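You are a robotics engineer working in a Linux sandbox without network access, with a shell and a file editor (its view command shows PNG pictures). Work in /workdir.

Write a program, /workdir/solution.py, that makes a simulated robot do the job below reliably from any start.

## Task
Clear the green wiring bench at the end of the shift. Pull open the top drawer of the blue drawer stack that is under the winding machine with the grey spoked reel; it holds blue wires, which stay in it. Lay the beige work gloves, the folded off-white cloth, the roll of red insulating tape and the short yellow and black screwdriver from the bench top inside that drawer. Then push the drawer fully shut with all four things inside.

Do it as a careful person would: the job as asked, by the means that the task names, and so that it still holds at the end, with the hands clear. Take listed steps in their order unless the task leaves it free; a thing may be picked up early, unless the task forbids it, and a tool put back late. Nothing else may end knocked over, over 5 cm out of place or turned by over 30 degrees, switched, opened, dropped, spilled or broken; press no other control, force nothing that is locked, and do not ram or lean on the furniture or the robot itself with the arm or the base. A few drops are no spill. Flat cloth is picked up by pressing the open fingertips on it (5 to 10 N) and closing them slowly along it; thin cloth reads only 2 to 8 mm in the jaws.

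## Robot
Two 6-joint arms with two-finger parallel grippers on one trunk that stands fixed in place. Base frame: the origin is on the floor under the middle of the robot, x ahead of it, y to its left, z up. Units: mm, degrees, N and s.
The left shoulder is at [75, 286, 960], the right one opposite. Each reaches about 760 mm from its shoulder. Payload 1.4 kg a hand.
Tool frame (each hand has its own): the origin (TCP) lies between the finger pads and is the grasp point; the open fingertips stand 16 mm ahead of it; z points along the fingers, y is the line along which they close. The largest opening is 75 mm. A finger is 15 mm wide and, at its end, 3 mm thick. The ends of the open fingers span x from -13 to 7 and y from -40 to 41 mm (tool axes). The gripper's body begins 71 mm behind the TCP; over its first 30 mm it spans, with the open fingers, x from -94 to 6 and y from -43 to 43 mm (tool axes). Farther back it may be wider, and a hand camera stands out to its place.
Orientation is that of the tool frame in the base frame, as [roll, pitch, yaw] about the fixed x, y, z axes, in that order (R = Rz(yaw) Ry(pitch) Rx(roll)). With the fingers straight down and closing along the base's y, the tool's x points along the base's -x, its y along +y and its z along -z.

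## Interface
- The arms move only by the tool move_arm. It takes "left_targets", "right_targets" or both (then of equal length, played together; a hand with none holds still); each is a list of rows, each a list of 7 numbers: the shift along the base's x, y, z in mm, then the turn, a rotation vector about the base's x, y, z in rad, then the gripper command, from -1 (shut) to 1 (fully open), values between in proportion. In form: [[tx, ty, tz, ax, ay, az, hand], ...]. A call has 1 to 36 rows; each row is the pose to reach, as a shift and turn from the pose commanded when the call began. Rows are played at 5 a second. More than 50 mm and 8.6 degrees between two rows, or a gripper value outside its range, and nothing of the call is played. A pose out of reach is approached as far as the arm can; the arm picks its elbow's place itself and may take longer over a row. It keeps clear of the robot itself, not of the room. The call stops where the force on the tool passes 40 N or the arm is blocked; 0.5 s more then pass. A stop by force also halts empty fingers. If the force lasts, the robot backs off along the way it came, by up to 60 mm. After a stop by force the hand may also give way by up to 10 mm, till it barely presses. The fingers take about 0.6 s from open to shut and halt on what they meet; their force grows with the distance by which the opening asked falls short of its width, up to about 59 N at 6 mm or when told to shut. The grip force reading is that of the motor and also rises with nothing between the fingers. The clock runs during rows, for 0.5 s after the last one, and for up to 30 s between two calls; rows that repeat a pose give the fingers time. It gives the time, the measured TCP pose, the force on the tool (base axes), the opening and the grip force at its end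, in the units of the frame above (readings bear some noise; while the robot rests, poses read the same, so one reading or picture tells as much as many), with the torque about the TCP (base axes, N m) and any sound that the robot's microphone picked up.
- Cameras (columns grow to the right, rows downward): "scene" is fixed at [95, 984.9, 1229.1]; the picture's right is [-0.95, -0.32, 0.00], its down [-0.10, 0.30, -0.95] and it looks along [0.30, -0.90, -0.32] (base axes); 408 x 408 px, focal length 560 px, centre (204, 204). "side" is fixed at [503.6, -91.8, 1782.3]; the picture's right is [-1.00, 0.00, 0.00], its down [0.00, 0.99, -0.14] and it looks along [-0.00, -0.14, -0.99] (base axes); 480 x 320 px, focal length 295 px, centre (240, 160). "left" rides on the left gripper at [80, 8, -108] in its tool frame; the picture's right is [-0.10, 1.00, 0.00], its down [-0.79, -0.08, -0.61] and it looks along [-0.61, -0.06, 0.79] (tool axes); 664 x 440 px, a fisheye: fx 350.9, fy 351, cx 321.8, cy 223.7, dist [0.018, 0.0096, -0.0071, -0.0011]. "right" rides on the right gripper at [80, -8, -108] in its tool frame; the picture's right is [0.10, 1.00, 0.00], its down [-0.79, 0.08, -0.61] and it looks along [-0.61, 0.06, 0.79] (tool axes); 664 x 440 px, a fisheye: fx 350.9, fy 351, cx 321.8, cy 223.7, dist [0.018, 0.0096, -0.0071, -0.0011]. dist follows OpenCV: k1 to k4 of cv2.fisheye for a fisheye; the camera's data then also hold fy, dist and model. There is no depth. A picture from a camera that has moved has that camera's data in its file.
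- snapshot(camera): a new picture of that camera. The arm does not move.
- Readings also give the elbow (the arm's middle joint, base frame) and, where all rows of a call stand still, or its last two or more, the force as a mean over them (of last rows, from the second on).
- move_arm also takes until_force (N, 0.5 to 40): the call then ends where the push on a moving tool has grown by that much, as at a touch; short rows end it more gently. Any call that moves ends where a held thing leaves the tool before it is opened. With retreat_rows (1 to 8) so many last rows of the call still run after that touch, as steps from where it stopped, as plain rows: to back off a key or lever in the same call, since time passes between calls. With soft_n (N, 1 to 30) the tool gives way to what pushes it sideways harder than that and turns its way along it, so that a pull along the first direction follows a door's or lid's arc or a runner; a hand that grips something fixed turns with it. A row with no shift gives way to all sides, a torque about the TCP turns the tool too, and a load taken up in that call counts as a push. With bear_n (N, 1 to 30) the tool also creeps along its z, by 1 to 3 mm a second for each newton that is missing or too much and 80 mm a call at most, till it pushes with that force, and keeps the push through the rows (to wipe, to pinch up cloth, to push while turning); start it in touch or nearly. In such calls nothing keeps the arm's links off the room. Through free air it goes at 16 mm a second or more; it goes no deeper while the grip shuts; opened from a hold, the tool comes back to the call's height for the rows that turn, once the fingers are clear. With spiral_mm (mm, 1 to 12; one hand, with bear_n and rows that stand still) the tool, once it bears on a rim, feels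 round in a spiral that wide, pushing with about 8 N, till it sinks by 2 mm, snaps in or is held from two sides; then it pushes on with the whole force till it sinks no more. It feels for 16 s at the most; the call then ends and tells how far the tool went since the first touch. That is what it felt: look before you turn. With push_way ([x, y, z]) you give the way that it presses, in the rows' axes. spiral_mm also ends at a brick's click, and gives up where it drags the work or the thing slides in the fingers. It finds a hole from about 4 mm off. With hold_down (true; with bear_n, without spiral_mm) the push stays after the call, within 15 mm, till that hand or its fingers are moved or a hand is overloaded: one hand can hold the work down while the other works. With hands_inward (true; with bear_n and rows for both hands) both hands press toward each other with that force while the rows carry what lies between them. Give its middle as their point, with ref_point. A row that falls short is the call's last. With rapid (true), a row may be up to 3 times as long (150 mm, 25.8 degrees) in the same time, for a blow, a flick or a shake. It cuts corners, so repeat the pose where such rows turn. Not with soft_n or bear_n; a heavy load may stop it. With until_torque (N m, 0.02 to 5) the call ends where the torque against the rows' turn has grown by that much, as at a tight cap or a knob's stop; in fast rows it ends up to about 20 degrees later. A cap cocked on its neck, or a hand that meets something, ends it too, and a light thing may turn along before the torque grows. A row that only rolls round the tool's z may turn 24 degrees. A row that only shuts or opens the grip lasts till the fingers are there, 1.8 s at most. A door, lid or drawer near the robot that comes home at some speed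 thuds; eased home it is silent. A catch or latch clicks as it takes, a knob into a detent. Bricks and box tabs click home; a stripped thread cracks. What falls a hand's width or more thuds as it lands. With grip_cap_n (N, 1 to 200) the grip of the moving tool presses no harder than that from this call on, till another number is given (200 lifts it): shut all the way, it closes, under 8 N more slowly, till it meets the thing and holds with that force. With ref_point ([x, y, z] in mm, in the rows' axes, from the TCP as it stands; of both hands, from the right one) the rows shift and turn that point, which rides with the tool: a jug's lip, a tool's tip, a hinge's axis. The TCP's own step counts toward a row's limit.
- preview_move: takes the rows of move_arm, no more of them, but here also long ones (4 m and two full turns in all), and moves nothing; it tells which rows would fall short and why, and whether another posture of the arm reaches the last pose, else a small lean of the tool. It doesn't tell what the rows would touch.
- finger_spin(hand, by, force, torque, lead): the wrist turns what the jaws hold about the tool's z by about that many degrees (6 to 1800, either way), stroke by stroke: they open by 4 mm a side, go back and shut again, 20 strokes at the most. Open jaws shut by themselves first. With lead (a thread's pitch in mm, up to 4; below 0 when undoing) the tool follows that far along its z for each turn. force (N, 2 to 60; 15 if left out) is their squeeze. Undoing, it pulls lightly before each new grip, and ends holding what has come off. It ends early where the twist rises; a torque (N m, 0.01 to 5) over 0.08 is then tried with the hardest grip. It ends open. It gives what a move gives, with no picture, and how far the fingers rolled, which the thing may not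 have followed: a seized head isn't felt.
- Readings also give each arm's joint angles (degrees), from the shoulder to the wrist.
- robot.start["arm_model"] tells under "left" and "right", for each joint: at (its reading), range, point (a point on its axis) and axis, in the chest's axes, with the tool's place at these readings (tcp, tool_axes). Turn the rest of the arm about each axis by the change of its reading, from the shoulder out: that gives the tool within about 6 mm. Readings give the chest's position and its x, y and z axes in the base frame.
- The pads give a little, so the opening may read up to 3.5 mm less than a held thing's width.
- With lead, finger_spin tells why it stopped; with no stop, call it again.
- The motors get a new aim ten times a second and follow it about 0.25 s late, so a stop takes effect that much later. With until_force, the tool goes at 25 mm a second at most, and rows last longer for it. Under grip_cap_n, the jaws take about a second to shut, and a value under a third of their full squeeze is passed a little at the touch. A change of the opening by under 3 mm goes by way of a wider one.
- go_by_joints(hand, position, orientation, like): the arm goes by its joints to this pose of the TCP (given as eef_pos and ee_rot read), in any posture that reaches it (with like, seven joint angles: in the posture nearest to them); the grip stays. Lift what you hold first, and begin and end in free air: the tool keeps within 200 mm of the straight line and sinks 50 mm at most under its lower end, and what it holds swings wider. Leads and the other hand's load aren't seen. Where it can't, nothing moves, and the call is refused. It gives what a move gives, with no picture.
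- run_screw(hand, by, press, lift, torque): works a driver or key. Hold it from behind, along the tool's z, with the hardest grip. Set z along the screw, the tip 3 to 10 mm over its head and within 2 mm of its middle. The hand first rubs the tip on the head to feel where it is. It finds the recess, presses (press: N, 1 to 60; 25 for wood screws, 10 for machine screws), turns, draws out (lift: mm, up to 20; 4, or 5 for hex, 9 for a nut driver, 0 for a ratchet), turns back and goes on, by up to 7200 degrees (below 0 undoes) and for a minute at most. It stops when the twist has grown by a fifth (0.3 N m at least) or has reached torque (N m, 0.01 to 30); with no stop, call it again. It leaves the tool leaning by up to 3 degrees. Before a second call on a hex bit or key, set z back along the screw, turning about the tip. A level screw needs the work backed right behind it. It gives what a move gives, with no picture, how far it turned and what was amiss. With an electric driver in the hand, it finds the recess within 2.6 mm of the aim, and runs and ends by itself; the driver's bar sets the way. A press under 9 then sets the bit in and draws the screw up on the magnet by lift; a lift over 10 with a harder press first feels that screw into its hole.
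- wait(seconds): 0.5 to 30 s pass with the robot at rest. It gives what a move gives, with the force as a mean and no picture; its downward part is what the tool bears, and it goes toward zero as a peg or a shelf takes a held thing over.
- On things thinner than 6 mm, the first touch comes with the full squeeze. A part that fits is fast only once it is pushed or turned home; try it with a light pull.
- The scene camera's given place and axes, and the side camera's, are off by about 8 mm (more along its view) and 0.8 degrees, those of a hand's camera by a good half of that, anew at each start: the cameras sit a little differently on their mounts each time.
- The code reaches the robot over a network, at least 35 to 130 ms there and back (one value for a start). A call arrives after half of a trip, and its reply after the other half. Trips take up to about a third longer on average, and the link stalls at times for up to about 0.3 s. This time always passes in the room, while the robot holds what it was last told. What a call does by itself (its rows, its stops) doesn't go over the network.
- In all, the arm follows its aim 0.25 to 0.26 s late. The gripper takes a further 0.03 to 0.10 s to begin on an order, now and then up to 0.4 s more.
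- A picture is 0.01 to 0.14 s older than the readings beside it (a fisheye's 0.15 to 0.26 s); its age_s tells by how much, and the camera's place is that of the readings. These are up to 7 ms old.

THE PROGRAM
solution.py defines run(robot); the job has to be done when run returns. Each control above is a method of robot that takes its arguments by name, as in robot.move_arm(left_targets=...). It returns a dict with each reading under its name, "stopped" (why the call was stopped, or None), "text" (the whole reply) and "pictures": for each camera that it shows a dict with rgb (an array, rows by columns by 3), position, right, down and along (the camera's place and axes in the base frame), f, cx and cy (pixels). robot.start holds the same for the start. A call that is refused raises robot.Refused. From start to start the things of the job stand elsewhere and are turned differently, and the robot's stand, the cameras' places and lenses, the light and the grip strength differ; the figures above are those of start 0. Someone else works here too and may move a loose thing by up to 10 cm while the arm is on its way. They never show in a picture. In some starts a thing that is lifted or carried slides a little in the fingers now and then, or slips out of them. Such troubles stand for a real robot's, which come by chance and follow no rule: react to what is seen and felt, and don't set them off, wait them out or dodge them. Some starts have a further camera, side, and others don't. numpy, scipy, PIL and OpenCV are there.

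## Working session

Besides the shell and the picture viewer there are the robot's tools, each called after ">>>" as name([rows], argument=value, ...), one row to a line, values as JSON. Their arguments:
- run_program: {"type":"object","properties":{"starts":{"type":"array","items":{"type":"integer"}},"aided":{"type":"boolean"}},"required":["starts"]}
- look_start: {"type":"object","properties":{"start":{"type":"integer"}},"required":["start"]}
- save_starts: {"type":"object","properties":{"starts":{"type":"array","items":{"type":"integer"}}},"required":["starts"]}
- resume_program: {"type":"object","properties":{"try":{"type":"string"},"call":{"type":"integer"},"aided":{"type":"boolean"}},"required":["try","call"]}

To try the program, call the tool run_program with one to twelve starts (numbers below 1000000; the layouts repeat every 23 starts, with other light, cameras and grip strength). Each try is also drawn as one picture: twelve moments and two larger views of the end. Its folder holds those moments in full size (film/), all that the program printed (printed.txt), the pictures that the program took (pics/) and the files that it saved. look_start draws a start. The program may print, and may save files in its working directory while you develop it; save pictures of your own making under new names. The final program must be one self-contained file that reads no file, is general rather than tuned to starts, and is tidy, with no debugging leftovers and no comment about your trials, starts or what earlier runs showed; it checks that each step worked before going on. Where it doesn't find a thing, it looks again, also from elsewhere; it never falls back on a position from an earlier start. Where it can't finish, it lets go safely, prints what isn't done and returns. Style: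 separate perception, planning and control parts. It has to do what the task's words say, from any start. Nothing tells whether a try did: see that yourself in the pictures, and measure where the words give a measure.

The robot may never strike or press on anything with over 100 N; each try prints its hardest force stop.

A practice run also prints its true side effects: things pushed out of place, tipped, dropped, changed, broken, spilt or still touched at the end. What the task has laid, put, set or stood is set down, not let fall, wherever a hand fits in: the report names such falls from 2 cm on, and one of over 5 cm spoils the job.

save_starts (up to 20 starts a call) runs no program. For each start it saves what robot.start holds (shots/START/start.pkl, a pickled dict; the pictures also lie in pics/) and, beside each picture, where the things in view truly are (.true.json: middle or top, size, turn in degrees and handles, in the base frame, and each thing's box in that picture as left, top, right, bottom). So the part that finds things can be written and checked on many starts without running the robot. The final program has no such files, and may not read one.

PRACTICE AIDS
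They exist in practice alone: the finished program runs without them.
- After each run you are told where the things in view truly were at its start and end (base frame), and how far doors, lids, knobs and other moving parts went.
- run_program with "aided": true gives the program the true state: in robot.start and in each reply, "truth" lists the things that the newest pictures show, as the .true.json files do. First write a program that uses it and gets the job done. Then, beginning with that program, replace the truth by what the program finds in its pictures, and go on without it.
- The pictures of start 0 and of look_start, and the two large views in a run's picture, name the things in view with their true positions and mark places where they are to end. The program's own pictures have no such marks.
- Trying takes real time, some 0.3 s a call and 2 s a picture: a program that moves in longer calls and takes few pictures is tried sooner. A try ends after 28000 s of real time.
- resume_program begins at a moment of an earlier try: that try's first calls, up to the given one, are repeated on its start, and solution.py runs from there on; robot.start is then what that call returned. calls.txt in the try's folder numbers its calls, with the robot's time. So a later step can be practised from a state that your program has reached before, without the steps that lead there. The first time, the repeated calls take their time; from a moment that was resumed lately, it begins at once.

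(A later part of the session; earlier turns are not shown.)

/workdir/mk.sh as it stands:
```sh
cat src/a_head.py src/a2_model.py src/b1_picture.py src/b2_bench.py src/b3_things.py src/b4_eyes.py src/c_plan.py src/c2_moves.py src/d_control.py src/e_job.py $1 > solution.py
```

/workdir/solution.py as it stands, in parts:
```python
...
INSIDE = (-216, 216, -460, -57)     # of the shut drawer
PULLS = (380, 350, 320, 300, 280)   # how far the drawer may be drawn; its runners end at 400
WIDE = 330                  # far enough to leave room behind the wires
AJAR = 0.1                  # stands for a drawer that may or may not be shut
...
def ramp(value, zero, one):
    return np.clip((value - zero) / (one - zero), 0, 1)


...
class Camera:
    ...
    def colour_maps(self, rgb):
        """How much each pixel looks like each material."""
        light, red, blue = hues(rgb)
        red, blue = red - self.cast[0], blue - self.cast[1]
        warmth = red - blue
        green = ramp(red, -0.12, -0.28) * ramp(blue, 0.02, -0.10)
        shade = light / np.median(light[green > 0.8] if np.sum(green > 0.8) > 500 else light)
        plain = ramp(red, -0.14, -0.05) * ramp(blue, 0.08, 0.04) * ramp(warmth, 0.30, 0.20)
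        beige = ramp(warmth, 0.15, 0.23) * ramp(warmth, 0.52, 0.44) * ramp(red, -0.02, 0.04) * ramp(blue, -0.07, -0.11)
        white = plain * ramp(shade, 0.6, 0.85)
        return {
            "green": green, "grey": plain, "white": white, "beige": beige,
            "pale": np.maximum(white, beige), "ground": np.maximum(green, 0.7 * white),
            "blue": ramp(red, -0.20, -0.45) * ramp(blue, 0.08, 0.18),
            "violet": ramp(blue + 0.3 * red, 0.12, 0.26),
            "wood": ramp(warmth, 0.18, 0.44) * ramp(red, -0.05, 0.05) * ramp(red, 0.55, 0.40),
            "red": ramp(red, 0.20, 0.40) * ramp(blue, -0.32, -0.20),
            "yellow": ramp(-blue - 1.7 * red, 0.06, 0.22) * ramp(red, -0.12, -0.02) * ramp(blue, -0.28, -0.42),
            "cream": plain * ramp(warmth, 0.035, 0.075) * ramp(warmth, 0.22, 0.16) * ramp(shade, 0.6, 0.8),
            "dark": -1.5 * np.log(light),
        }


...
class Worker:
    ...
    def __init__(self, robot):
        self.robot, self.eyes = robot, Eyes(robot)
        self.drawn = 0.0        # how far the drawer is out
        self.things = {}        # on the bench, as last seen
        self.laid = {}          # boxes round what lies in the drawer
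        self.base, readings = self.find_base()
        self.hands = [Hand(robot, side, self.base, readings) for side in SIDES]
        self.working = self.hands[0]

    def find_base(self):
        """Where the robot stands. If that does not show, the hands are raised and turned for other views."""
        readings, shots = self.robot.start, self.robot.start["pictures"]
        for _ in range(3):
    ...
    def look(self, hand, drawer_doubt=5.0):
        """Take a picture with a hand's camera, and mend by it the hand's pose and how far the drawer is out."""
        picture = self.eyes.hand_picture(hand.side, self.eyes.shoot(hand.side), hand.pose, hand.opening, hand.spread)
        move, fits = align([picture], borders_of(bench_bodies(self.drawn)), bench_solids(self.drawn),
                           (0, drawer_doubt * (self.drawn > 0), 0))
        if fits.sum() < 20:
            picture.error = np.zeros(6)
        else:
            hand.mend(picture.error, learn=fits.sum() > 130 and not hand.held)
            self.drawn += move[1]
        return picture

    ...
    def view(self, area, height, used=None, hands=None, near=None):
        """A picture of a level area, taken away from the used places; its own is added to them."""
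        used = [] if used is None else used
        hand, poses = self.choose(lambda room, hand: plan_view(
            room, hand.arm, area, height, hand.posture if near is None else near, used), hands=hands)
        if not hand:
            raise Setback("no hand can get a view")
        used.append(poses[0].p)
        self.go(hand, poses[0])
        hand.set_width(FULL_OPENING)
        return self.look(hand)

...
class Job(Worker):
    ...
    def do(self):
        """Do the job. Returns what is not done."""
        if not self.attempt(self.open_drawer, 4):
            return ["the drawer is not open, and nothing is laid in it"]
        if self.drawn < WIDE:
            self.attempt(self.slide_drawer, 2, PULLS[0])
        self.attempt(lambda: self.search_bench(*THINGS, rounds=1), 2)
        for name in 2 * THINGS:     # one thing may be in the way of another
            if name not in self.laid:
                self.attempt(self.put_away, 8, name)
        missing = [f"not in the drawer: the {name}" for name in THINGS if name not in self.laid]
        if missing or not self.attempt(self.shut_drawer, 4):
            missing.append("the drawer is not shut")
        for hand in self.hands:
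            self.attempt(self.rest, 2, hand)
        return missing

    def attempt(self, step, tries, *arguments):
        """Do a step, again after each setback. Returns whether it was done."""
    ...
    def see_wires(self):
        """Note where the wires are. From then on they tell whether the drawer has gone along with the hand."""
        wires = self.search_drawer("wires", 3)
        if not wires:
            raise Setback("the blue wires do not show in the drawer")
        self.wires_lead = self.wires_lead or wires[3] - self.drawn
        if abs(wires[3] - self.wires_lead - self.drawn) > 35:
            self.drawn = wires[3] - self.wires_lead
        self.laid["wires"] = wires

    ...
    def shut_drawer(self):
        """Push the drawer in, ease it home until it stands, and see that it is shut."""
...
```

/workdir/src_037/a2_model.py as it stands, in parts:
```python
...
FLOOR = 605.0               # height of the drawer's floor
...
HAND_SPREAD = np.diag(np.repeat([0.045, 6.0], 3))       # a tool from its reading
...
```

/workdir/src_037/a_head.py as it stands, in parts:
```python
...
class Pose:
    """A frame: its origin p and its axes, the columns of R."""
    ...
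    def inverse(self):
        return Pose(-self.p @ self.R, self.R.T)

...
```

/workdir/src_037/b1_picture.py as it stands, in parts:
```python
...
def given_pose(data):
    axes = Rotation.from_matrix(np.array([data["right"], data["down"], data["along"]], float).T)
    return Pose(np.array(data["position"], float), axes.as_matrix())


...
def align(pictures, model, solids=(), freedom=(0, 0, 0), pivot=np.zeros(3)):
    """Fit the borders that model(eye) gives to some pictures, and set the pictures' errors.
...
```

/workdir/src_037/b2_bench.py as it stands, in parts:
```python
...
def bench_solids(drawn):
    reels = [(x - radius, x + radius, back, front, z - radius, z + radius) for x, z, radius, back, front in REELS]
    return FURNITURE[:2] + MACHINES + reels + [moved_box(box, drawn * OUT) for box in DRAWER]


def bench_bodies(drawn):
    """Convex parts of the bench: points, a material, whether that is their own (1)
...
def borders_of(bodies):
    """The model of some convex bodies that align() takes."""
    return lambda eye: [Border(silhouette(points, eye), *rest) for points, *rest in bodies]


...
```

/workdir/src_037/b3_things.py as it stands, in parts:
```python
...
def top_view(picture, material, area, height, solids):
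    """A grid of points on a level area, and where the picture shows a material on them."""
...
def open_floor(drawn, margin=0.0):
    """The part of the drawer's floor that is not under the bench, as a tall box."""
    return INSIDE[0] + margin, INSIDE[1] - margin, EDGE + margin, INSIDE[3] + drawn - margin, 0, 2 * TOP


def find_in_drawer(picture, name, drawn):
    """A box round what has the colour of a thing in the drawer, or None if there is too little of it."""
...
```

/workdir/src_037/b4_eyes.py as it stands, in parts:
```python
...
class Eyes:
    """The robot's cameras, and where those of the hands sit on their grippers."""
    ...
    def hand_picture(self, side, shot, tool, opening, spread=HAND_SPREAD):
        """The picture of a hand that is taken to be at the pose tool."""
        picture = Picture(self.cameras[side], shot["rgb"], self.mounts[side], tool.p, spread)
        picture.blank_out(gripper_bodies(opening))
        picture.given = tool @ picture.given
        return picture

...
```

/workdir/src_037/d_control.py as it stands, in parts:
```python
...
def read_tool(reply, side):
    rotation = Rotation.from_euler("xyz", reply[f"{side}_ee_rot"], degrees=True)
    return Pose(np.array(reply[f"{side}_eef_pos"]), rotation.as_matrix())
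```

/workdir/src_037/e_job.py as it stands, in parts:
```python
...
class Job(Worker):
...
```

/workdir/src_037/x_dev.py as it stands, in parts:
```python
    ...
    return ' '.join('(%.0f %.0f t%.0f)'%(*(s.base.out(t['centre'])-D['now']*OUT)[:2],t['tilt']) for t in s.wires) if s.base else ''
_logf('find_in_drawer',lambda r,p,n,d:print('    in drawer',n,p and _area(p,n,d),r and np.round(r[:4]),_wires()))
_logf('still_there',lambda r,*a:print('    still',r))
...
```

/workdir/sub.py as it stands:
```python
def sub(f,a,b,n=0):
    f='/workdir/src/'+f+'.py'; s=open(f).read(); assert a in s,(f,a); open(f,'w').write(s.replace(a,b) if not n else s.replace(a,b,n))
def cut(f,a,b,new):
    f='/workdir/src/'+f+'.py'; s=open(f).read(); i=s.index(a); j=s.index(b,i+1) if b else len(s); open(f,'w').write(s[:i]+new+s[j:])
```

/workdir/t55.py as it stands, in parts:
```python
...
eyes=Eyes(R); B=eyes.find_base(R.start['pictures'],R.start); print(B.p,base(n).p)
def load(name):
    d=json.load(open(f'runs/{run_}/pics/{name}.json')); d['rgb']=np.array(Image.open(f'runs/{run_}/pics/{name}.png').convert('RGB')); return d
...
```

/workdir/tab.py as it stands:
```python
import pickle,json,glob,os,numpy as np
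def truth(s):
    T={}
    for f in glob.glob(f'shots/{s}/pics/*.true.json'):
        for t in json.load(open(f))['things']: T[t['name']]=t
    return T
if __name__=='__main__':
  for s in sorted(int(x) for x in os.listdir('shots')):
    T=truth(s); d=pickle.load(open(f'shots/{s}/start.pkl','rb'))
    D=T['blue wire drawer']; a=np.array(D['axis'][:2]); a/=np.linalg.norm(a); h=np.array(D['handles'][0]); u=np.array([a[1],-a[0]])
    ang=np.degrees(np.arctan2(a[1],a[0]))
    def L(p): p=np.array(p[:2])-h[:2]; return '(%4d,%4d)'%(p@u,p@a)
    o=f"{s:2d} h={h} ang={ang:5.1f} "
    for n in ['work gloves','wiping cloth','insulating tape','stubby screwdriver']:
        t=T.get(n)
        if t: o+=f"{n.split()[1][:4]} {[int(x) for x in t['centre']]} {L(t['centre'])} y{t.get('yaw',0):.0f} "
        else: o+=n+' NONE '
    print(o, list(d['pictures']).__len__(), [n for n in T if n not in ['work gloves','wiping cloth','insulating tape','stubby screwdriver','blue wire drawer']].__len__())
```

```bash
cd /workdir && cat > t57.py <<'EOF'
import re,glob,numpy as np
rows=[]
for f in sorted(glob.glob('runs/*/log.txt')):
    if int(f[5:8])<13: continue
    prev=None; phase=''; L=open(f).read().splitlines()
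    for i,l in enumerate(L):
        if l.startswith(('--','==')): phase=l.split()[1]
        m=re.match(r'\s+look \d+ #\d+ . at .*fits \[\s*(\d+)\s+(\d+)\].* drawn (\S+) (\S+)$',l)
        if not m: continue
        a,b,d,t=map(float,m.groups())
        if t>5 and d>5:
            moved=prev is None or abs(prev[1]-t)>3
            rows.append((f,phase,a,b,d-t,None if moved else prev[0]-prev[1]))
        prev=(d,t)
print(len(rows),len({r[0] for r in rows}))
for lo,hi in((1,20),(20,40),(40,60),(60,80),(80,100),(100,130),(130,999)):
    R=np.array([(r[4],r[5]) for r in rows if lo<=r[3]<hi and r[5] is not None])
    if len(R): print(lo,hi,len(R),'after rms %.1f max %.1f'%(R[:,0].std(),abs(R[:,0]).max()),'before rms %.1f'%R[:,1].std(),'worst worsening %.1f'%(abs(R[:,0])-abs(R[:,1])).max(),'mean gain %.2f'%(abs(R[:,1])-abs(R[:,0])).mean())
for ph in('open_drawer','shut_drawer','slide_drawer'):
    R=np.array([(r[3],r[4]) for r in rows if r[1]==ph]); print(ph,len(R),np.percentile(R[:,0],[0,2,5,10,50]),'err',np.percentile(abs(R[:,1]),[50,95,100]))
print([(r[0][5:-8],r[3],round(r[4])) for r in rows if r[1] in('open_drawer','shut_drawer') and r[3]<90])
EOF
python t57.py; sed -n 112,216p src/b1_picture.py; grep -n "def hidden" -A14 src/*.py
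```

```text
1674 64
1 20 145 after rms 9.0 max 54.9 before rms 8.6 worst worsening 10.6 mean gain -0.47
20 40 256 after rms 4.6 max 17.7 before rms 4.4 worst worsening 13.7 mean gain -0.32
40 60 165 after rms 5.9 max 60.3 before rms 5.4 worst worsening 9.5 mean gain -0.46
60 80 82 after rms 2.6 max 12.4 before rms 3.6 worst worsening 11.0 mean gain 0.68
80 100 38 after rms 4.3 max 13.7 before rms 5.7 worst worsening 5.0 mean gain 1.58
100 130 49 after rms 2.7 max 8.5 before rms 3.9 worst worsening 2.8 mean gain 1.26
130 999 100 after rms 3.8 max 15.9 before rms 4.6 worst worsening 6.6 mean gain 0.05
open_drawer 66 [ 93.   97.9 105.5 113.5 216. ] err [ 2.5  8.3 15.7]
shut_drawer 108 [ 72.    75.38  91.05 100.4  166.5 ] err [ 2.55 11.12 18.9 ]
slide_drawer 48 [0. 0. 0. 0. 0.] err [  6.45  50.9  107.  ]
[('013_start15', 72.0, -11), ('013_start15', 73.0, 10), ('015_start61', 73.0, 0)]
    return np.array(list(itertools.product(box[:2], box[2:4], box[4:])), float)


def rings(centres, radii, axis):
    """Points round an axis; their hull is a cylinder or the like."""
    circle = heading(degrees(0, 350, 10)) @ tool_axes(axis, np.array([0.3, 0.5, 0.7])).T
    return (np.asarray(centres, float)[:, None] + np.reshape(radii, (-1, 1, 1)) * circle).reshape(-1, 3)


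def silhouette(body, eye):
    """The closed outline of the hull of some points as seen from eye, clockwise."""
    way = np.clip(eye, body.min(0), body.max(0)) - eye
    seen = (body - eye) @ tool_axes(way if way.any() else body.mean(0) - eye, np.array([0.3, 0.5, 0.7]))
    hull = cv2.convexHull((seen[:, :2] / seen[:, 2:]).astype(np.float32), returnPoints=False).ravel()
    return body[np.r_[hull, hull[0]]]


def trace(line, lead=0.0, step=2.0):
    """Evenly spaced points along a line of straight pieces."""
    lengths = np.r_[0, np.cumsum(np.linalg.norm(np.diff(line, axis=0), axis=1))]
    marks = np.arange(0.3, lengths[-1] - 0.2, step) + lead
    return np.stack([np.interp(marks, lengths, column) for column in line.T], -1)


def hidden(points, eye, boxes):
    """Whether one of some boxes stands between the eye and each point."""
    rays = np.where(np.abs(points - eye) < 1e-6, 1e-6, points - eye)
    covered = np.zeros(points.shape[:-1], bool)
    for box in boxes:
        low, high = (np.array(box[0::2]) + 2.5 - eye) / rays, (np.array(box[1::2]) - 2.5 - eye) / rays
        covered |= np.minimum(low, high).max(-1).clip(0) < np.maximum(low, high).min(-1).clip(None, 1)
    return covered


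@dataclass
class Border:
    """A line that has a material on its right as it is seen (or, with a sign of -1, on its left)."""
    line: np.ndarray
    material: str
    sign: int = 1
    loose: bool = False


class Edges:
    """Points on the borders that a picture should show.

    Where they show depends on a state: a level move (x, y, turn about a pivot)
    of the loose borders, followed by the picture's error.
    """

    def __init__(self, picture, borders, solids, pivot):
        self.picture, self.pivot = picture, pivot
        points, ahead = (np.vstack([trace(border.line, lead) for border in borders]) for lead in (0.0, 0.1))
        owners = np.repeat(np.arange(len(borders)), [len(trace(border.line)) for border in borders])
        pixels = picture.project(points)
        keep = np.flatnonzero(np.all(np.abs(pixels - picture.camera.middle) < picture.camera.middle + 30, 1))
        keep = keep[np.unique(np.c_[owners[keep], pixels[keep] // 6], axis=0, return_index=True)[1]]
        keep = keep[~hidden(points[keep], picture.pose.p, solids)]
        self.points, self.ahead, self.owners = points[keep], ahead[keep], owners[keep]
        self.materials, self.signs, self.loose = (np.array([getattr(border, field) for border in borders])[self.owners]
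                                                  for field in ("material", "sign", "loose"))

    def pixels(self, points, state):
        moved = level_pose(self.pivot + [*state[:2], 0], state[2]).out(points - self.pivot)
        seen = self.picture.placed(state[3:]).into(np.where(self.loose[:, None], moved, points))
        return self.picture.camera.pixels(seen)

    def measure(self, state, reach):
        """How the points move across their borders with the state, and how much
        like its border the picture looks at each whole offset from each point."""
        pixels = self.pixels(self.points, state)
        normals = unit(self.pixels(self.ahead, state) - pixels) @ [[0, -1], [1, 0]]
        steps = np.array([0.5, 0.5, 1e-3, 1e-3, 1e-3, 1e-3, 0.5, 0.5, 0.5])
        moved = np.array([self.pixels(self.points, state + step) for step in np.diag(steps)])
        jacobian = np.nan_to_num(np.sum((moved - pixels) * normals, -1).T / steps)
        spots = pixels[:, None] + np.arange(-reach - 3, reach + 4)[:, None] * normals[:, None]
        profiles = np.zeros(spots.shape[:2])
        for material in set(self.materials):
            mine = self.materials == material
            profiles[mine] = sample(self.picture.maps[material], spots[mine]) * self.signs[mine, None]
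        responses = ndimage.correlate1d(profiles, [0.25, 0.35, 0.4, 0, -0.4, -0.35, -0.25], axis=1)[:, 3:-3]
        return jacobian, np.nan_to_num(responses).clip(0, 1)

    def search(self, spread, reach=80):
        """The state that fits best among many likely ones, drawn ever closer round the best so far."""
        jacobian, responses = self.measure(np.zeros(9), reach)
        rng, best = np.random.default_rng(0), np.zeros((1, 9))
        for count, width, blur, keep in ((5000, 1.1, 7, 25), (120, 0.35, 4, 12), (150, 0.15, 2.5, 1)):
            tries = (best[:, None] + width * rng.normal(size=(len(best), count, 9))).reshape(-1, 9) * spread.any(0)
            offsets = np.clip(np.rint(tries @ (jacobian @ spread).T).astype(int) + reach, 0, 2 * reach)
            blurred = ndimage.gaussian_filter1d(responses, blur, axis=1, mode="constant")
            votes = blurred[np.arange(len(jacobian)), offsets].sum(1) * np.exp(-0.012 * np.sum(tries ** 2, 1))
            best = tries[np.argsort(-votes)[:keep]]
        return spread @ best[0]

    def misses(self, state, reach):
        """The Jacobian, how far each border lies from its point in pixels, and how far to trust that."""
        jacobian, responses = self.measure(state, reach)
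        offsets = np.arange(-reach, reach + 1)
        peaks = np.argmax(responses * np.exp(-0.5 * (offsets / reach) ** 2), 1)
        near = responses ** 2 * (np.abs(offsets - offsets[peaks, None]) <= 2)
        misses = near @ offsets / (near.sum(1) + 1e-9)
        strong = (responses[np.arange(len(peaks)), peaks] > 0.35) & (np.abs(offsets[peaks]) < reach)
        return jacobian, misses, strong / (1 + (2 * misses / reach) ** 2)

src/b1_picture.py:136:def hidden(points, eye, boxes):
src/b1_picture.py-137-    """Whether one of some boxes stands between the eye and each point."""
src/b1_picture.py-138-    rays = np.where(np.abs(points - eye) < 1e-6, 1e-6, points - eye)
src/b1_picture.py-139-    covered = np.zeros(points.shape[:-1], bool)
src/b1_picture.py-140-    for box in boxes:
src/b1_picture.py-141-        low, high = (np.array(box[0::2]) + 2.5 - eye) / rays, (np.array(box[1::2]) - 2.5 - eye) / rays
src/b1_picture.py-142-        covered |= np.minimum(low, high).max(-1).clip(0) < np.maximum(low, high).min(-1).clip(None, 1)
src/b1_picture.py-143-    return covered
src/b1_picture.py-144-
src/b1_picture.py-145-
src/b1_picture.py-146-@dataclass
src/b1_picture.py-147-class Border:
src/b1_picture.py-148-    """A line that has a material on its right as it is seen (or, with a sign of -1, on its left)."""
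src/b1_picture.py-149-    line: np.ndarray
src/b1_picture.py-150-    material: str
```

```bash
cd /workdir && cat > t58.py <<'EOF'
from t55 import *
import time,re
def scan(p,guesses):
    out=[]
    for g in guesses:
        m,f=align([p],borders_of(bench_bodies(g)),bench_solids(g),(0,8,0)); out.append((g+m[1],*f))
    return np.array(out)
G=np.arange(200,401,20)
if sys.argv[1]=='a':
  for name in ['309_left','312_left','319_left','331_left','343_left','301_right','304_right']:
    d=load(name); side=name[4:]
    given=read_tool(R.start,side).inverse()@given_pose(R.start['pictures'][side])
    p=eyes.hand_picture(side,d,B@given_pose(d)@given.inverse(),36 if side=='left' else 75,HAND_SPREAD*.7)
    t=time.time(); S=scan(p,G); print(name,'%.1fs'%(time.time()-t),*['%.0f:%d'%(s[0],s[2]) for s in S])
else:
  k=0
  for f in sorted(glob.glob('runs/*/rec.pkl')):
    if int(f[5:8])<15: continue
    L=open(f[:-7]+'log.txt').read().splitlines(); phase=''; want=[]; first=False
    for l in L:
        if l.startswith('    plan_drawer'): first=True
        m=re.match(r'\s+look (\d+) #.* drawn (\S+) (\S+)$',l)
        if m and first: want.append((int(m[1]),float(m[3]))); first=False
    if not want: continue
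    k+=1
    if k%2!=int(sys.argv[2]): continue
    REC=pickle.load(open(f,'rb')); 
    class Q: start=pickle.load(open(f[:-7]+'start.pkl','rb'))
    E=Eyes(Q)
    for i,true in want:
        r=REC[i]
        if true<20: continue
        p=E.hand_picture(r['cam'],r['pic'],Pose(*r['tool']),r['opening'],HAND_SPREAD*.6)
        S=scan(p,np.arange(20,401,20)); b=S[np.argmax(S[:,2])]; far=S[abs(S[:,0]-true)>22]
        print(f[5:-8],'true %.0f was %+.0f best %+.0f:%d far %d'%(true,r['drawn']-true,b[0]-true,b[2],far[:,2].max()),flush=True)
EOF
OMP_NUM_THREADS=1 python t58.py a; (OMP_NUM_THREADS=1 python t58.py b 0 > /tmp/b0.txt 2>&1 &  OMP_NUM_THREADS=1 python t58.py b 1 > /tmp/b1.txt 2>&1; wait); cat /tmp/b0.txt /tmp/b1.txt | grep true | sed 's/_start/-/' | paste - - 
```

```text
[-186.2  530.5    0. ] [-190.  531.    0.]
309_left 5.4s 200:15 221:22 238:34 261:38 291:62 317:75 319:83 321:40 360:0 380:0 400:0
312_left 5.0s 200:34 220:25 236:35 265:60 288:63 297:50 317:79 321:43 360:0 380:0 400:0
319_left 4.1s 199:17 220:24 242:30 257:58 293:47 295:42 319:81 322:45 360:0 380:0 400:0
331_left 4.5s 205:10 226:21 248:49 250:50 275:40 299:45 317:68 332:52 372:45 384:54 386:53
343_left 4.7s 204:19 226:22 247:49 249:50 281:57 313:61 313:51 332:33 374:45 384:55 386:57
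301_right 2.5s 211:67 214:64 241:62 243:31 280:0 300:0 320:0 340:0 360:0 380:0 400:0
304_right 3.2s 217:67 219:66 237:28 263:4 288:11 301:9 315:10 340:0 360:0 380:0 400:0
015-51 true 373 was -12 best +8:130 far 40	015-55 true 374 was -5 best -6:209 far 62
015-57 true 381 was -2 best -7:198 far 69	015-61 true 267 was +4 best +1:74 far 63
015-65 true 377 was -19 best -4:215 far 86	016-55 true 374 was +2 best -1:185 far 43
016-77 true 346 was +0 best +1:136 far 33	016-95 true 347 was -1 best +5:117 far 77
019-56 true 366 was -2 best +0:119 far 45	020-100 true 345 was -3 best +1:120 far 35
020-75 true 371 was -3 best -4:133 far 41	020-84 true 278 was -16 best +1:126 far 91
021-70 true 376 was +1 best -2:127 far 38	021-74 true 372 was -10 best +5:128 far 40
021-79 true 376 was -2 best +8:133 far 43	021-83 true 375 was -4 best +8:126 far 41
021-86 true 375 was -6 best +7:123 far 41	021-89 true 374 was -2 best -6:93 far 33
022-110 true 268 was -0 best +3:106 far 62	022-117 true 272 was -3 best +4:106 far 66
022-164 true 346 was -0 best +3:117 far 87	022-98 true 374 was -8 best -1:150 far 51
024-240 true 370 was -2 best +7:120 far 50	039-255 true 321 was -55 best -1:124 far 43
039-255 true 278 was -17 best +3:127 far 70	015-47 true 383 was +4 best -5:131 far 39
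015-53 true 378 was -1 best -2:204 far 41	015-56 true 375 was -0 best +6:112 far 75
015-59 true 384 was -7 best +6:98 far 42	015-64 true 274 was +0 best +2:105 far 61
015-72 true 371 was -4 best -8:161 far 74	016-51 true 372 was -7 best +7:132 far 40
016-56 true 367 was -1 best +6:126 far 50	016-94 true 274 was -4 best +2:90 far 73
019-107 true 267 was -12 best +0:93 far 70	019-94 true 274 was -5 best +0:100 far 44
020-69 true 373 was -5 best +0:193 far 42	020-81 true 377 was +2 best -2:197 far 64
021-141 true 348 was -3 best +6:117 far 82	021-73 true 374 was -3 best +5:128 far 47
021-76 true 373 was -3 best +0:184 far 41	021-82 true 375 was +1 best +5:119 far 41
021-85 true 370 was -5 best +3:110 far 41	021-87 true 277 was -17 best -48:97 far 97
022-104 true 376 was -2 best -6:233 far 63	022-112 true 373 was -7 best -3:105 far 23
022-123 true 350 was -0 best -6:112 far 30	022-92 true 373 was -7 best +1:217 far 43
024-236 true 371 was -14 best +1:149 far 39	024-241 true 376 was +1 best -3:199 far 61
```

```bash
cd /workdir && cat > t59.py <<'EOF'
from t51 import *
import re
k=0; out=[]
for f in sorted(glob.glob('runs/*/rec.pkl')):
    if int(f[5:8])<15: continue
    k+=1
    if k%2!=int(sys.argv[1]): continue
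    L=open(f[:-7]+'log.txt').read().splitlines(); want=[]; last=None
    for l in L:
        m=re.match(r'\s+look (\d+) #.* drawn (\S+) (\S+)$',l)
        if m: last=(int(m[1]),float(m[3]))
        if l.startswith('    in drawer') and last: want.append((*last,l.split()[2]))
    if not want: continue
    REC=pickle.load(open(f,'rb'))
    class Q: start=pickle.load(open(f[:-7]+'start.pkl','rb'))
    E=Eyes(Q); row=[]
    for i,true,n in want:
        r=REC[i]
        p=E.hand_picture(r['cam'],r['pic'],Pose(*r['tool']),r['opening']); p.error=r['error']
        old=find_in_drawer(p,'wires',r['drawn'])
        pts,mask=top_view(p,'violet',np.add(open_floor(400,12)[:4],(0,0,-50,0)),FLOOR+12,bench_solids(0))
        new=np.percentile(pts[mask][:,1],97)+8-true if mask.sum()*16>1500 else np.nan
        row.append('%.0f'%new+('' if old and abs(old[3]-true-new)<5 else '(%.0f)'%(old[3]-true if old else np.nan)))
    print(f[5:-8].replace('_start','-'),*row,flush=True)
EOF
(OMP_NUM_THREADS=1 python t59.py 0 > /tmp/b0.txt 2>&1 &  OMP_NUM_THREADS=1 python t59.py 1 > /tmp/b1.txt 2>&1; wait); cat /tmp/b0.txt /tmp/b1.txt | paste - -
```

```text
015-51 -97 -101 -117 -101 -113	015-55 -102 -82 -82 -78 -86 -82 -86
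015-57 -102 -102 -102 -101 -105	015-61 -91 -91 -99 -99 -99
015-65 -101 -105 -101 -101 -102	015-77 nan(nan) nan(nan) nan(nan) nan(nan)
016-55 -102 -102 -106 -98 -102	016-77 -106 -102 -106 -104 -102
016-95 -99 -103 -103 -103 -103	019-56 -102 -102 -110 -102 -102
020-100 -101 -101 -105 -105 -105	020-69 -105 -105 -109 -101 -109
020-81 -102 -102 -110 -106 -101	021-141 -103 -103 -103 -100 -104
021-73 -105 -106 -110 -110 -106	021-76 -105 -105 -109 -109 -105
021-82 -103 -103 -111 -103 -111	021-85 -102 -102 -110 -102 -110
021-87 -98 -105 -105 -105 -101 -102 -97	022-104 -104 -104 -108 -108 -108
022-112 -106 -106 -106 -105 -109	022-123 -102 -102 -106 -106 -102
022-92 -105 -105 -109 -101 -113	024-236 -100 -104 -96 -96 -99
024-241 -100 -100 -108 -108 -108	015-47 -103 -103 -103 -103 -99
015-53 -106 -106 -114 -106 -102	015-56 -103 -111 -103 -107 -103
015-59 -104 -104 -116 -116 -112	015-64 -98 -98 -102 -98 -98
015-72 -104 -104 -104 -104 -107	016-51 -104 -104 -112 -100 -104
016-56 -103 -103 -107 -67(-82) -63(-83)	016-94 -98 -98 -102 -102 -102
019-107 -101 -101 -103 -103 -102 -103 -99 -95	019-94 -98 -102 -102 -102 -102 -102 -102
020-118 -100 -104 -100 -103	020-75 -103 -107 -99 -99 -107
020-84 -98 -102 -106 -102 -102 -102 -102 -98	021-70 -104 -104 -112 -100 -104
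021-74 -104 -104 -112 -100 -112	021-79 -104 -104 -112 -104 -112
021-83 -103 -103 -107 -107 -107 -107	021-86 -103 -103 -111 -96 -111
021-89 -106 -102 -106 -106 -106 -102	022-110 -98 -106 -105 -102 -107 -106 -102 -100
022-117 -98 -103 -107 -99 -99 -99 -104	022-164 -102 -102 -106 -102 -102
022-98 -106 -106 -98 -98 -110	024-240 -102 -102 -110 -106 -110
039-255 -96 -103 -104 -100 -96 -104(-112) -104(-112) -105(-133)	
```

```bash
cd /workdir && python - <<'EOF'
from sub import *
sub('a2_model','''PULLS = (380, 350, 320, 300, 280)   # how far the drawer may be drawn; its runners end at 400
''','''RUNNERS = 400.0             # how far its runners let it come out
PULLS = (380, 350, 320, 300, 280)   # how far it may be drawn
''')
sub('b1_picture','''"violet": ramp(blue + 0.3 * red, 0.12, 0.26),''','''"violet": ramp(blue + 0.3 * red, 0.12, 0.26) * ramp(red, 0.35, 0.20),''')
sub('e_job','''            self.drawn += move[1]
''','''            self.drawn += move[1] * (fits[1] > 60)      # a mere corner of its front would mislead
''')
sub('e_job','''        used = []
        for _ in range(views):
            box = find_in_drawer(self.view(open_floor(self.drawn, 30), FLOOR, used), name, self.drawn)
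''','''        used = []
        for _ in range(views):
            picture = self.view(open_floor(self.drawn, 30), FLOOR, used)
            box = find_in_drawer(picture, name, RUNNERS if name == "wires" else self.drawn)
''')
sub('e_job','''self.wires_lead - self.drawn) > 35:''','''self.wires_lead - self.drawn) > 20:''')
sub('e_job','''        if missing or not self.attempt(self.shut_drawer, 4):
''','''        if missing or not (self.attempt(self.shut_drawer, 1) or self.attempt(self.shut_again, 4)):
''')
sub('e_job','''        self.drawn = 0.0

    # ---- the things
''','''        self.drawn = 0.0

    def shut_again(self):
        """A hand may have jolted the drawer, so the wires have to tell anew where it is."""
        if self.drawn > 200:
            self.attempt(self.see_wires, 1)
        self.shut_drawer()

    # ---- the things
''')
EOF
sh mk.sh; diff solution.py final_037.py.txt | grep -c '^[<>]'; awk 'length>120' solution.py | wc -l
sed -i "s/^        old=find_in_drawer.*/        old=find_in_drawer(p,'wires',RUNNERS)/" t59.py
(OMP_NUM_THREADS=1 python t59.py 0 > /tmp/c0.txt 2>&1 &  OMP_NUM_THREADS=1 python t59.py 1 > /tmp/c1.txt 2>&1; wait); cat /tmp/b0.txt /tmp/b1.txt > /tmp/b.txt; cat /tmp/c0.txt /tmp/c1.txt | diff - /tmp/b.txt
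cat > t60.py <<'EOF'
from t51 import *
import re
# violet area with the drawer shut or open, over all start pictures of the hands and recorded looks at a shut drawer
worst=[];least=[]
for f in sorted(glob.glob('runs/*/rec.pkl')):
    if int(f[5:8])<19: continue
    L=open(f[:-7]+'log.txt').read().splitlines(); REC=pickle.load(open(f,'rb'))
    class Q: start=pickle.load(open(f[:-7]+'start.pkl','rb'))
    E=Eyes(Q); last=None
    def area(i):
        r=REC[i]; p=E.hand_picture(r['cam'],r['pic'],Pose(*r['tool']),r['opening']); p.error=r['error']
        return top_view(p,'violet',np.add(open_floor(400,12)[:4],(0,0,-50,0)),FLOOR+12,bench_solids(400))[1].sum()*16
    for l in L:
        m=re.match(r'\s+look (\d+) #.* drawn (\S+) (\S+)$',l)
        if m:
            last=int(m[1])
            if float(m[3])<5: worst.append(area(last))
        if l.startswith('    in drawer wires'): least.append(area(last))
print('shut',np.sort(worst)[-8:],'open',np.sort(least)[:8])
EOF
python t60.py
```

```text
20
0
4,5c4,5
< 015-61 -91 -91 -95 -99 -99
< 015-65 -101 -105 -101 -101 -101
---
> 015-61 -91 -91 -99 -99 -99
> 015-65 -101 -105 -101 -101 -102
8c8
< 016-77 -106 -102 -106 -102 -102
---
> 016-77 -106 -102 -106 -104 -102
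13c13
< 020-81 -102 -102 -110 -106 -97
---
> 020-81 -102 -102 -110 -106 -101
18,19c18,19
< 021-85 -102 -102 -110 -102 -106
< 021-87 -98 -105 -105 -105 -101 -101 -97
---
> 021-85 -102 -102 -110 -102 -110
> 021-87 -98 -105 -105 -105 -101 -102 -97
33,35c33,35
< 016-56 -103 -103 -107 -107 -107
< 016-94 -98 -98 -102 -98 -102
< 019-107 -101 -101 -103 -103 -99 -103 -99 -95
---
> 016-56 -103 -103 -107 -67(-82) -63(-83)
> 016-94 -98 -98 -102 -102 -102
> 019-107 -101 -101 -103 -103 -102 -103 -99 -95
44c44
< 021-86 -103 -103 -111 -95 -111
---
> 021-86 -103 -103 -111 -96 -111
46c46
< 022-110 -98 -106 -105 -102 -107 -103 -102 -100
---
> 022-110 -98 -106 -105 -102 -107 -106 -102 -100
51c51
< 039-255 -96 -103 -104 -100 -96 -104 -104 -105
---
> 039-255 -96 -103 -104 -100 -96 -104(-112) -104(-112) -105(-133)
shut [ 16  16  16  16  16  32  48 160] open [6800 7168 7232 7824 8016 8016 8048 8080]
```

```bash
cd /workdir && cat src/x_dev.py > /tmp/x_inj.py && cat >> /tmp/x_inj.py <<'EOF'
_sd=Job.slide_drawer; INJ=[1]
def sd(s,goal):
    _sd(s,goal)
    if goal<300 and INJ[0]: INJ[0]=0; s.drawn-=55; print('INJECTED',s.drawn)
Job.slide_drawer=sd
EOF
sh mk.sh /tmp/x_inj.py
```

```text
(no output)
```

>>> run_program(starts=[255], aided=true)

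```text
start 255: the program ran to its end; ended at 549 s after 301 calls; force stops 1, the hardest at 40 N; side effects: none; picture: runs/040_start255/film.png
truly, at the start (base frame, mm): blue wire drawer middle [746.0, 190.0, 641.0], slid to 0.0 (shut 0.0, open 400.0); work gloves middle [604.0, -67.0, 813.0], turned 90.0 degrees; wiping cloth middle [830.0, -230.0, 803.0], its own corners [[896.0, -296.0, 801.0], [897.0, -290.0, 803.0], [893.0, -291.0, 804.0], [889.0, -295.0, 806.0]], 27% lying open; insulating tape middle [610.0, 212.0, 809.0], turned -60.0 degrees; stubby screwdriver middle [628.0, -319.0, 816.0], turned 124.0 degrees
truly, at the end (base frame, mm): blue wire drawer middle [746.0, 190.0, 641.0], slid to 0.0 (shut 0.0, open 400.0); work gloves middle [876.0, 243.0, 632.0], turned 86.0 degrees; wiping cloth middle [816.0, 201.0, 638.0], its own corners [[866.0, 174.0, 653.0], [899.0, 192.0, 664.0], [894.0, 188.0, 664.0], [891.0, 178.0, 660.0]], 20% lying open; insulating tape middle [812.0, 57.0, 614.0], turned -111.0 degrees; stubby screwdriver middle [814.0, 84.0, 640.0], turned 146.0 degrees
truly, parts that move: blue wire drawer slides from 0 (shut) to 400 (open) mm: 0 at the start, 0 to 375.3 on the way, 0 at the end; lead coiler zero button slides from 0 (shut) to 4 (open) mm: -0 at the start, -0 to -0 on the way, -0 at the end; gland drawer slides from 0 (shut) to 400 (open) mm: 0 at the start, 0 to 0 on the way, 0 at the end; bearing heater power switch turns from 0 (shut) to 90 (open) degrees: 0 at the start, 0 to 0 on the way, 0 at the end; solder drawer slides from 0 (shut) to 400 (open) mm: 0 at the start, 0 to 0 on the way, 0 at the end; bearing heater start button slides from 0 (shut) to 4 (open) mm: -0 at the start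, -0 to -0 on the way, -0 at the end; lead coiler crank turns from 0 (shut) to 360 (open) degrees: 0 at the start, 0 to 0 on the way, 0 at the end; terminal crimper power switch turns from 0 (shut) to 90 (open) degrees: 0 at the start, 0 to 0 on the way, 0 at the end
the cloth is out of reach
INJECTED 204.82748137554182
! #263 476s l n1 d=[ 2.1 10.9 -8.9] p=[ -3.9 202.5 715.2] F=[ 0.1 -1.9  6.6] o=39.7 g=30 stopped in row 1 (left hand): the force on the tool passed its limit at 40 N (the readings
the left arm was stopped: stopped in row 1 (left hand): the force on the tool passed its limit at 40 N (the readings are from after the stop); the commanded pose is now the measured one
! #293 531s l n2 d=[-0. -3. -0.] p=[ -0.2  -6.2 700. ] F=[1.3 9.5 7.5] o=10.5 g=31  heard:thud
The bench is cleared and the drawer is shut.
clock 549.1 calls 301
```

```bash
cd /workdir && sh mk.sh; d=$(ls -d runs/*_start255 | tail -1); echo $d; grep -n "look \|in drawer wires\|^--\|^==\|grip\|^the\|INJ" $d/log.txt | sed -E 's/ at \[[^]]*\]//; s/ d \[.* drawn/ drawn/; s/ +/ /g; s/\([^)]*t[0-9]+\)//g' | cut -c1-110 | awk '/search_bench/&&!f{s=1;f=1} /shut_drawer/{s=0} !s'
```

```text
runs/040_start255
2:-- open_drawer #0
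8: look 0 #4 l fits [379 155] drawn 0.0 0.0
10: look 1 #6 l fits [413 167] drawn 0.0 0.0
17: grip handle 11.5
23: look 2 #18 l fits [109 119] drawn 277.6 275.4
24:-- search_drawer wires #18
27: look 3 #21 l fits [203 147] drawn 276.7 275.4
28: in drawer wires 8624 [-136. 148. 68. 180.]        
29:-- slide_drawer 380 #21
33: look 4 #23 l fits [118 32] drawn 276.7 275.4
36: look 5 #26 l fits [65 12] drawn 276.7 275.4
42: grip wall 4.0
48: look 6 #37 l fits [29 22] drawn 376.4 375.3
49:-- search_drawer wires #37
52: look 7 #40 l fits [147 47] drawn 376.4 375.3
53: in drawer wires 8512 [-136. 148. 164. 276.]        
309:-- shut_drawer #231
310:-- slide_drawer 260 #231
315: look 31 #234 l fits [108 18] drawn 376.4 373.8
318: look 32 #237 l fits [68 0] drawn 376.4 373.8
324: grip wall 4.0
330: look 33 #248 l fits [107 0] drawn 262.7 259.6
331:-- search_drawer wires #248
334: look 34 #251 l fits [215 148] drawn 259.8 259.6
335: in drawer wires 8480 [-132. 148. 52. 164.]        
336:INJECTED 204.82748137554182
341: look 35 #254 l fits [332 34] drawn 204.8 259.6
344: look 36 #257 l fits [244 80] drawn 211.0 259.6
351:the left arm was stopped: stopped in row 1 (left hand): the force on the tool passed its limit at 40 N (th
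354:-- search_drawer wires #265
357: look 37 #268 l fits [167 43] drawn 211.0 264.6
358: in drawer wires 8096 [-128. 151. 52. 160.]        
359:-- shut_drawer #268
365: look 38 #271 l fits [243 118] drawn 265.0 264.6
368: look 39 #274 l fits [148 158] drawn 269.0 264.6
375: grip handle 10.9
396: look 40 #300 l fits [488 169] drawn -0.5 0.0
```

```bash
cd /workdir && sh mk.sh && cp solution.py final_041.py.txt && rm -rf src_041 && cp -r src src_041 && python -c "import solution" && grep -c "INJ\|Spy" solution.py
```

```text
0
```

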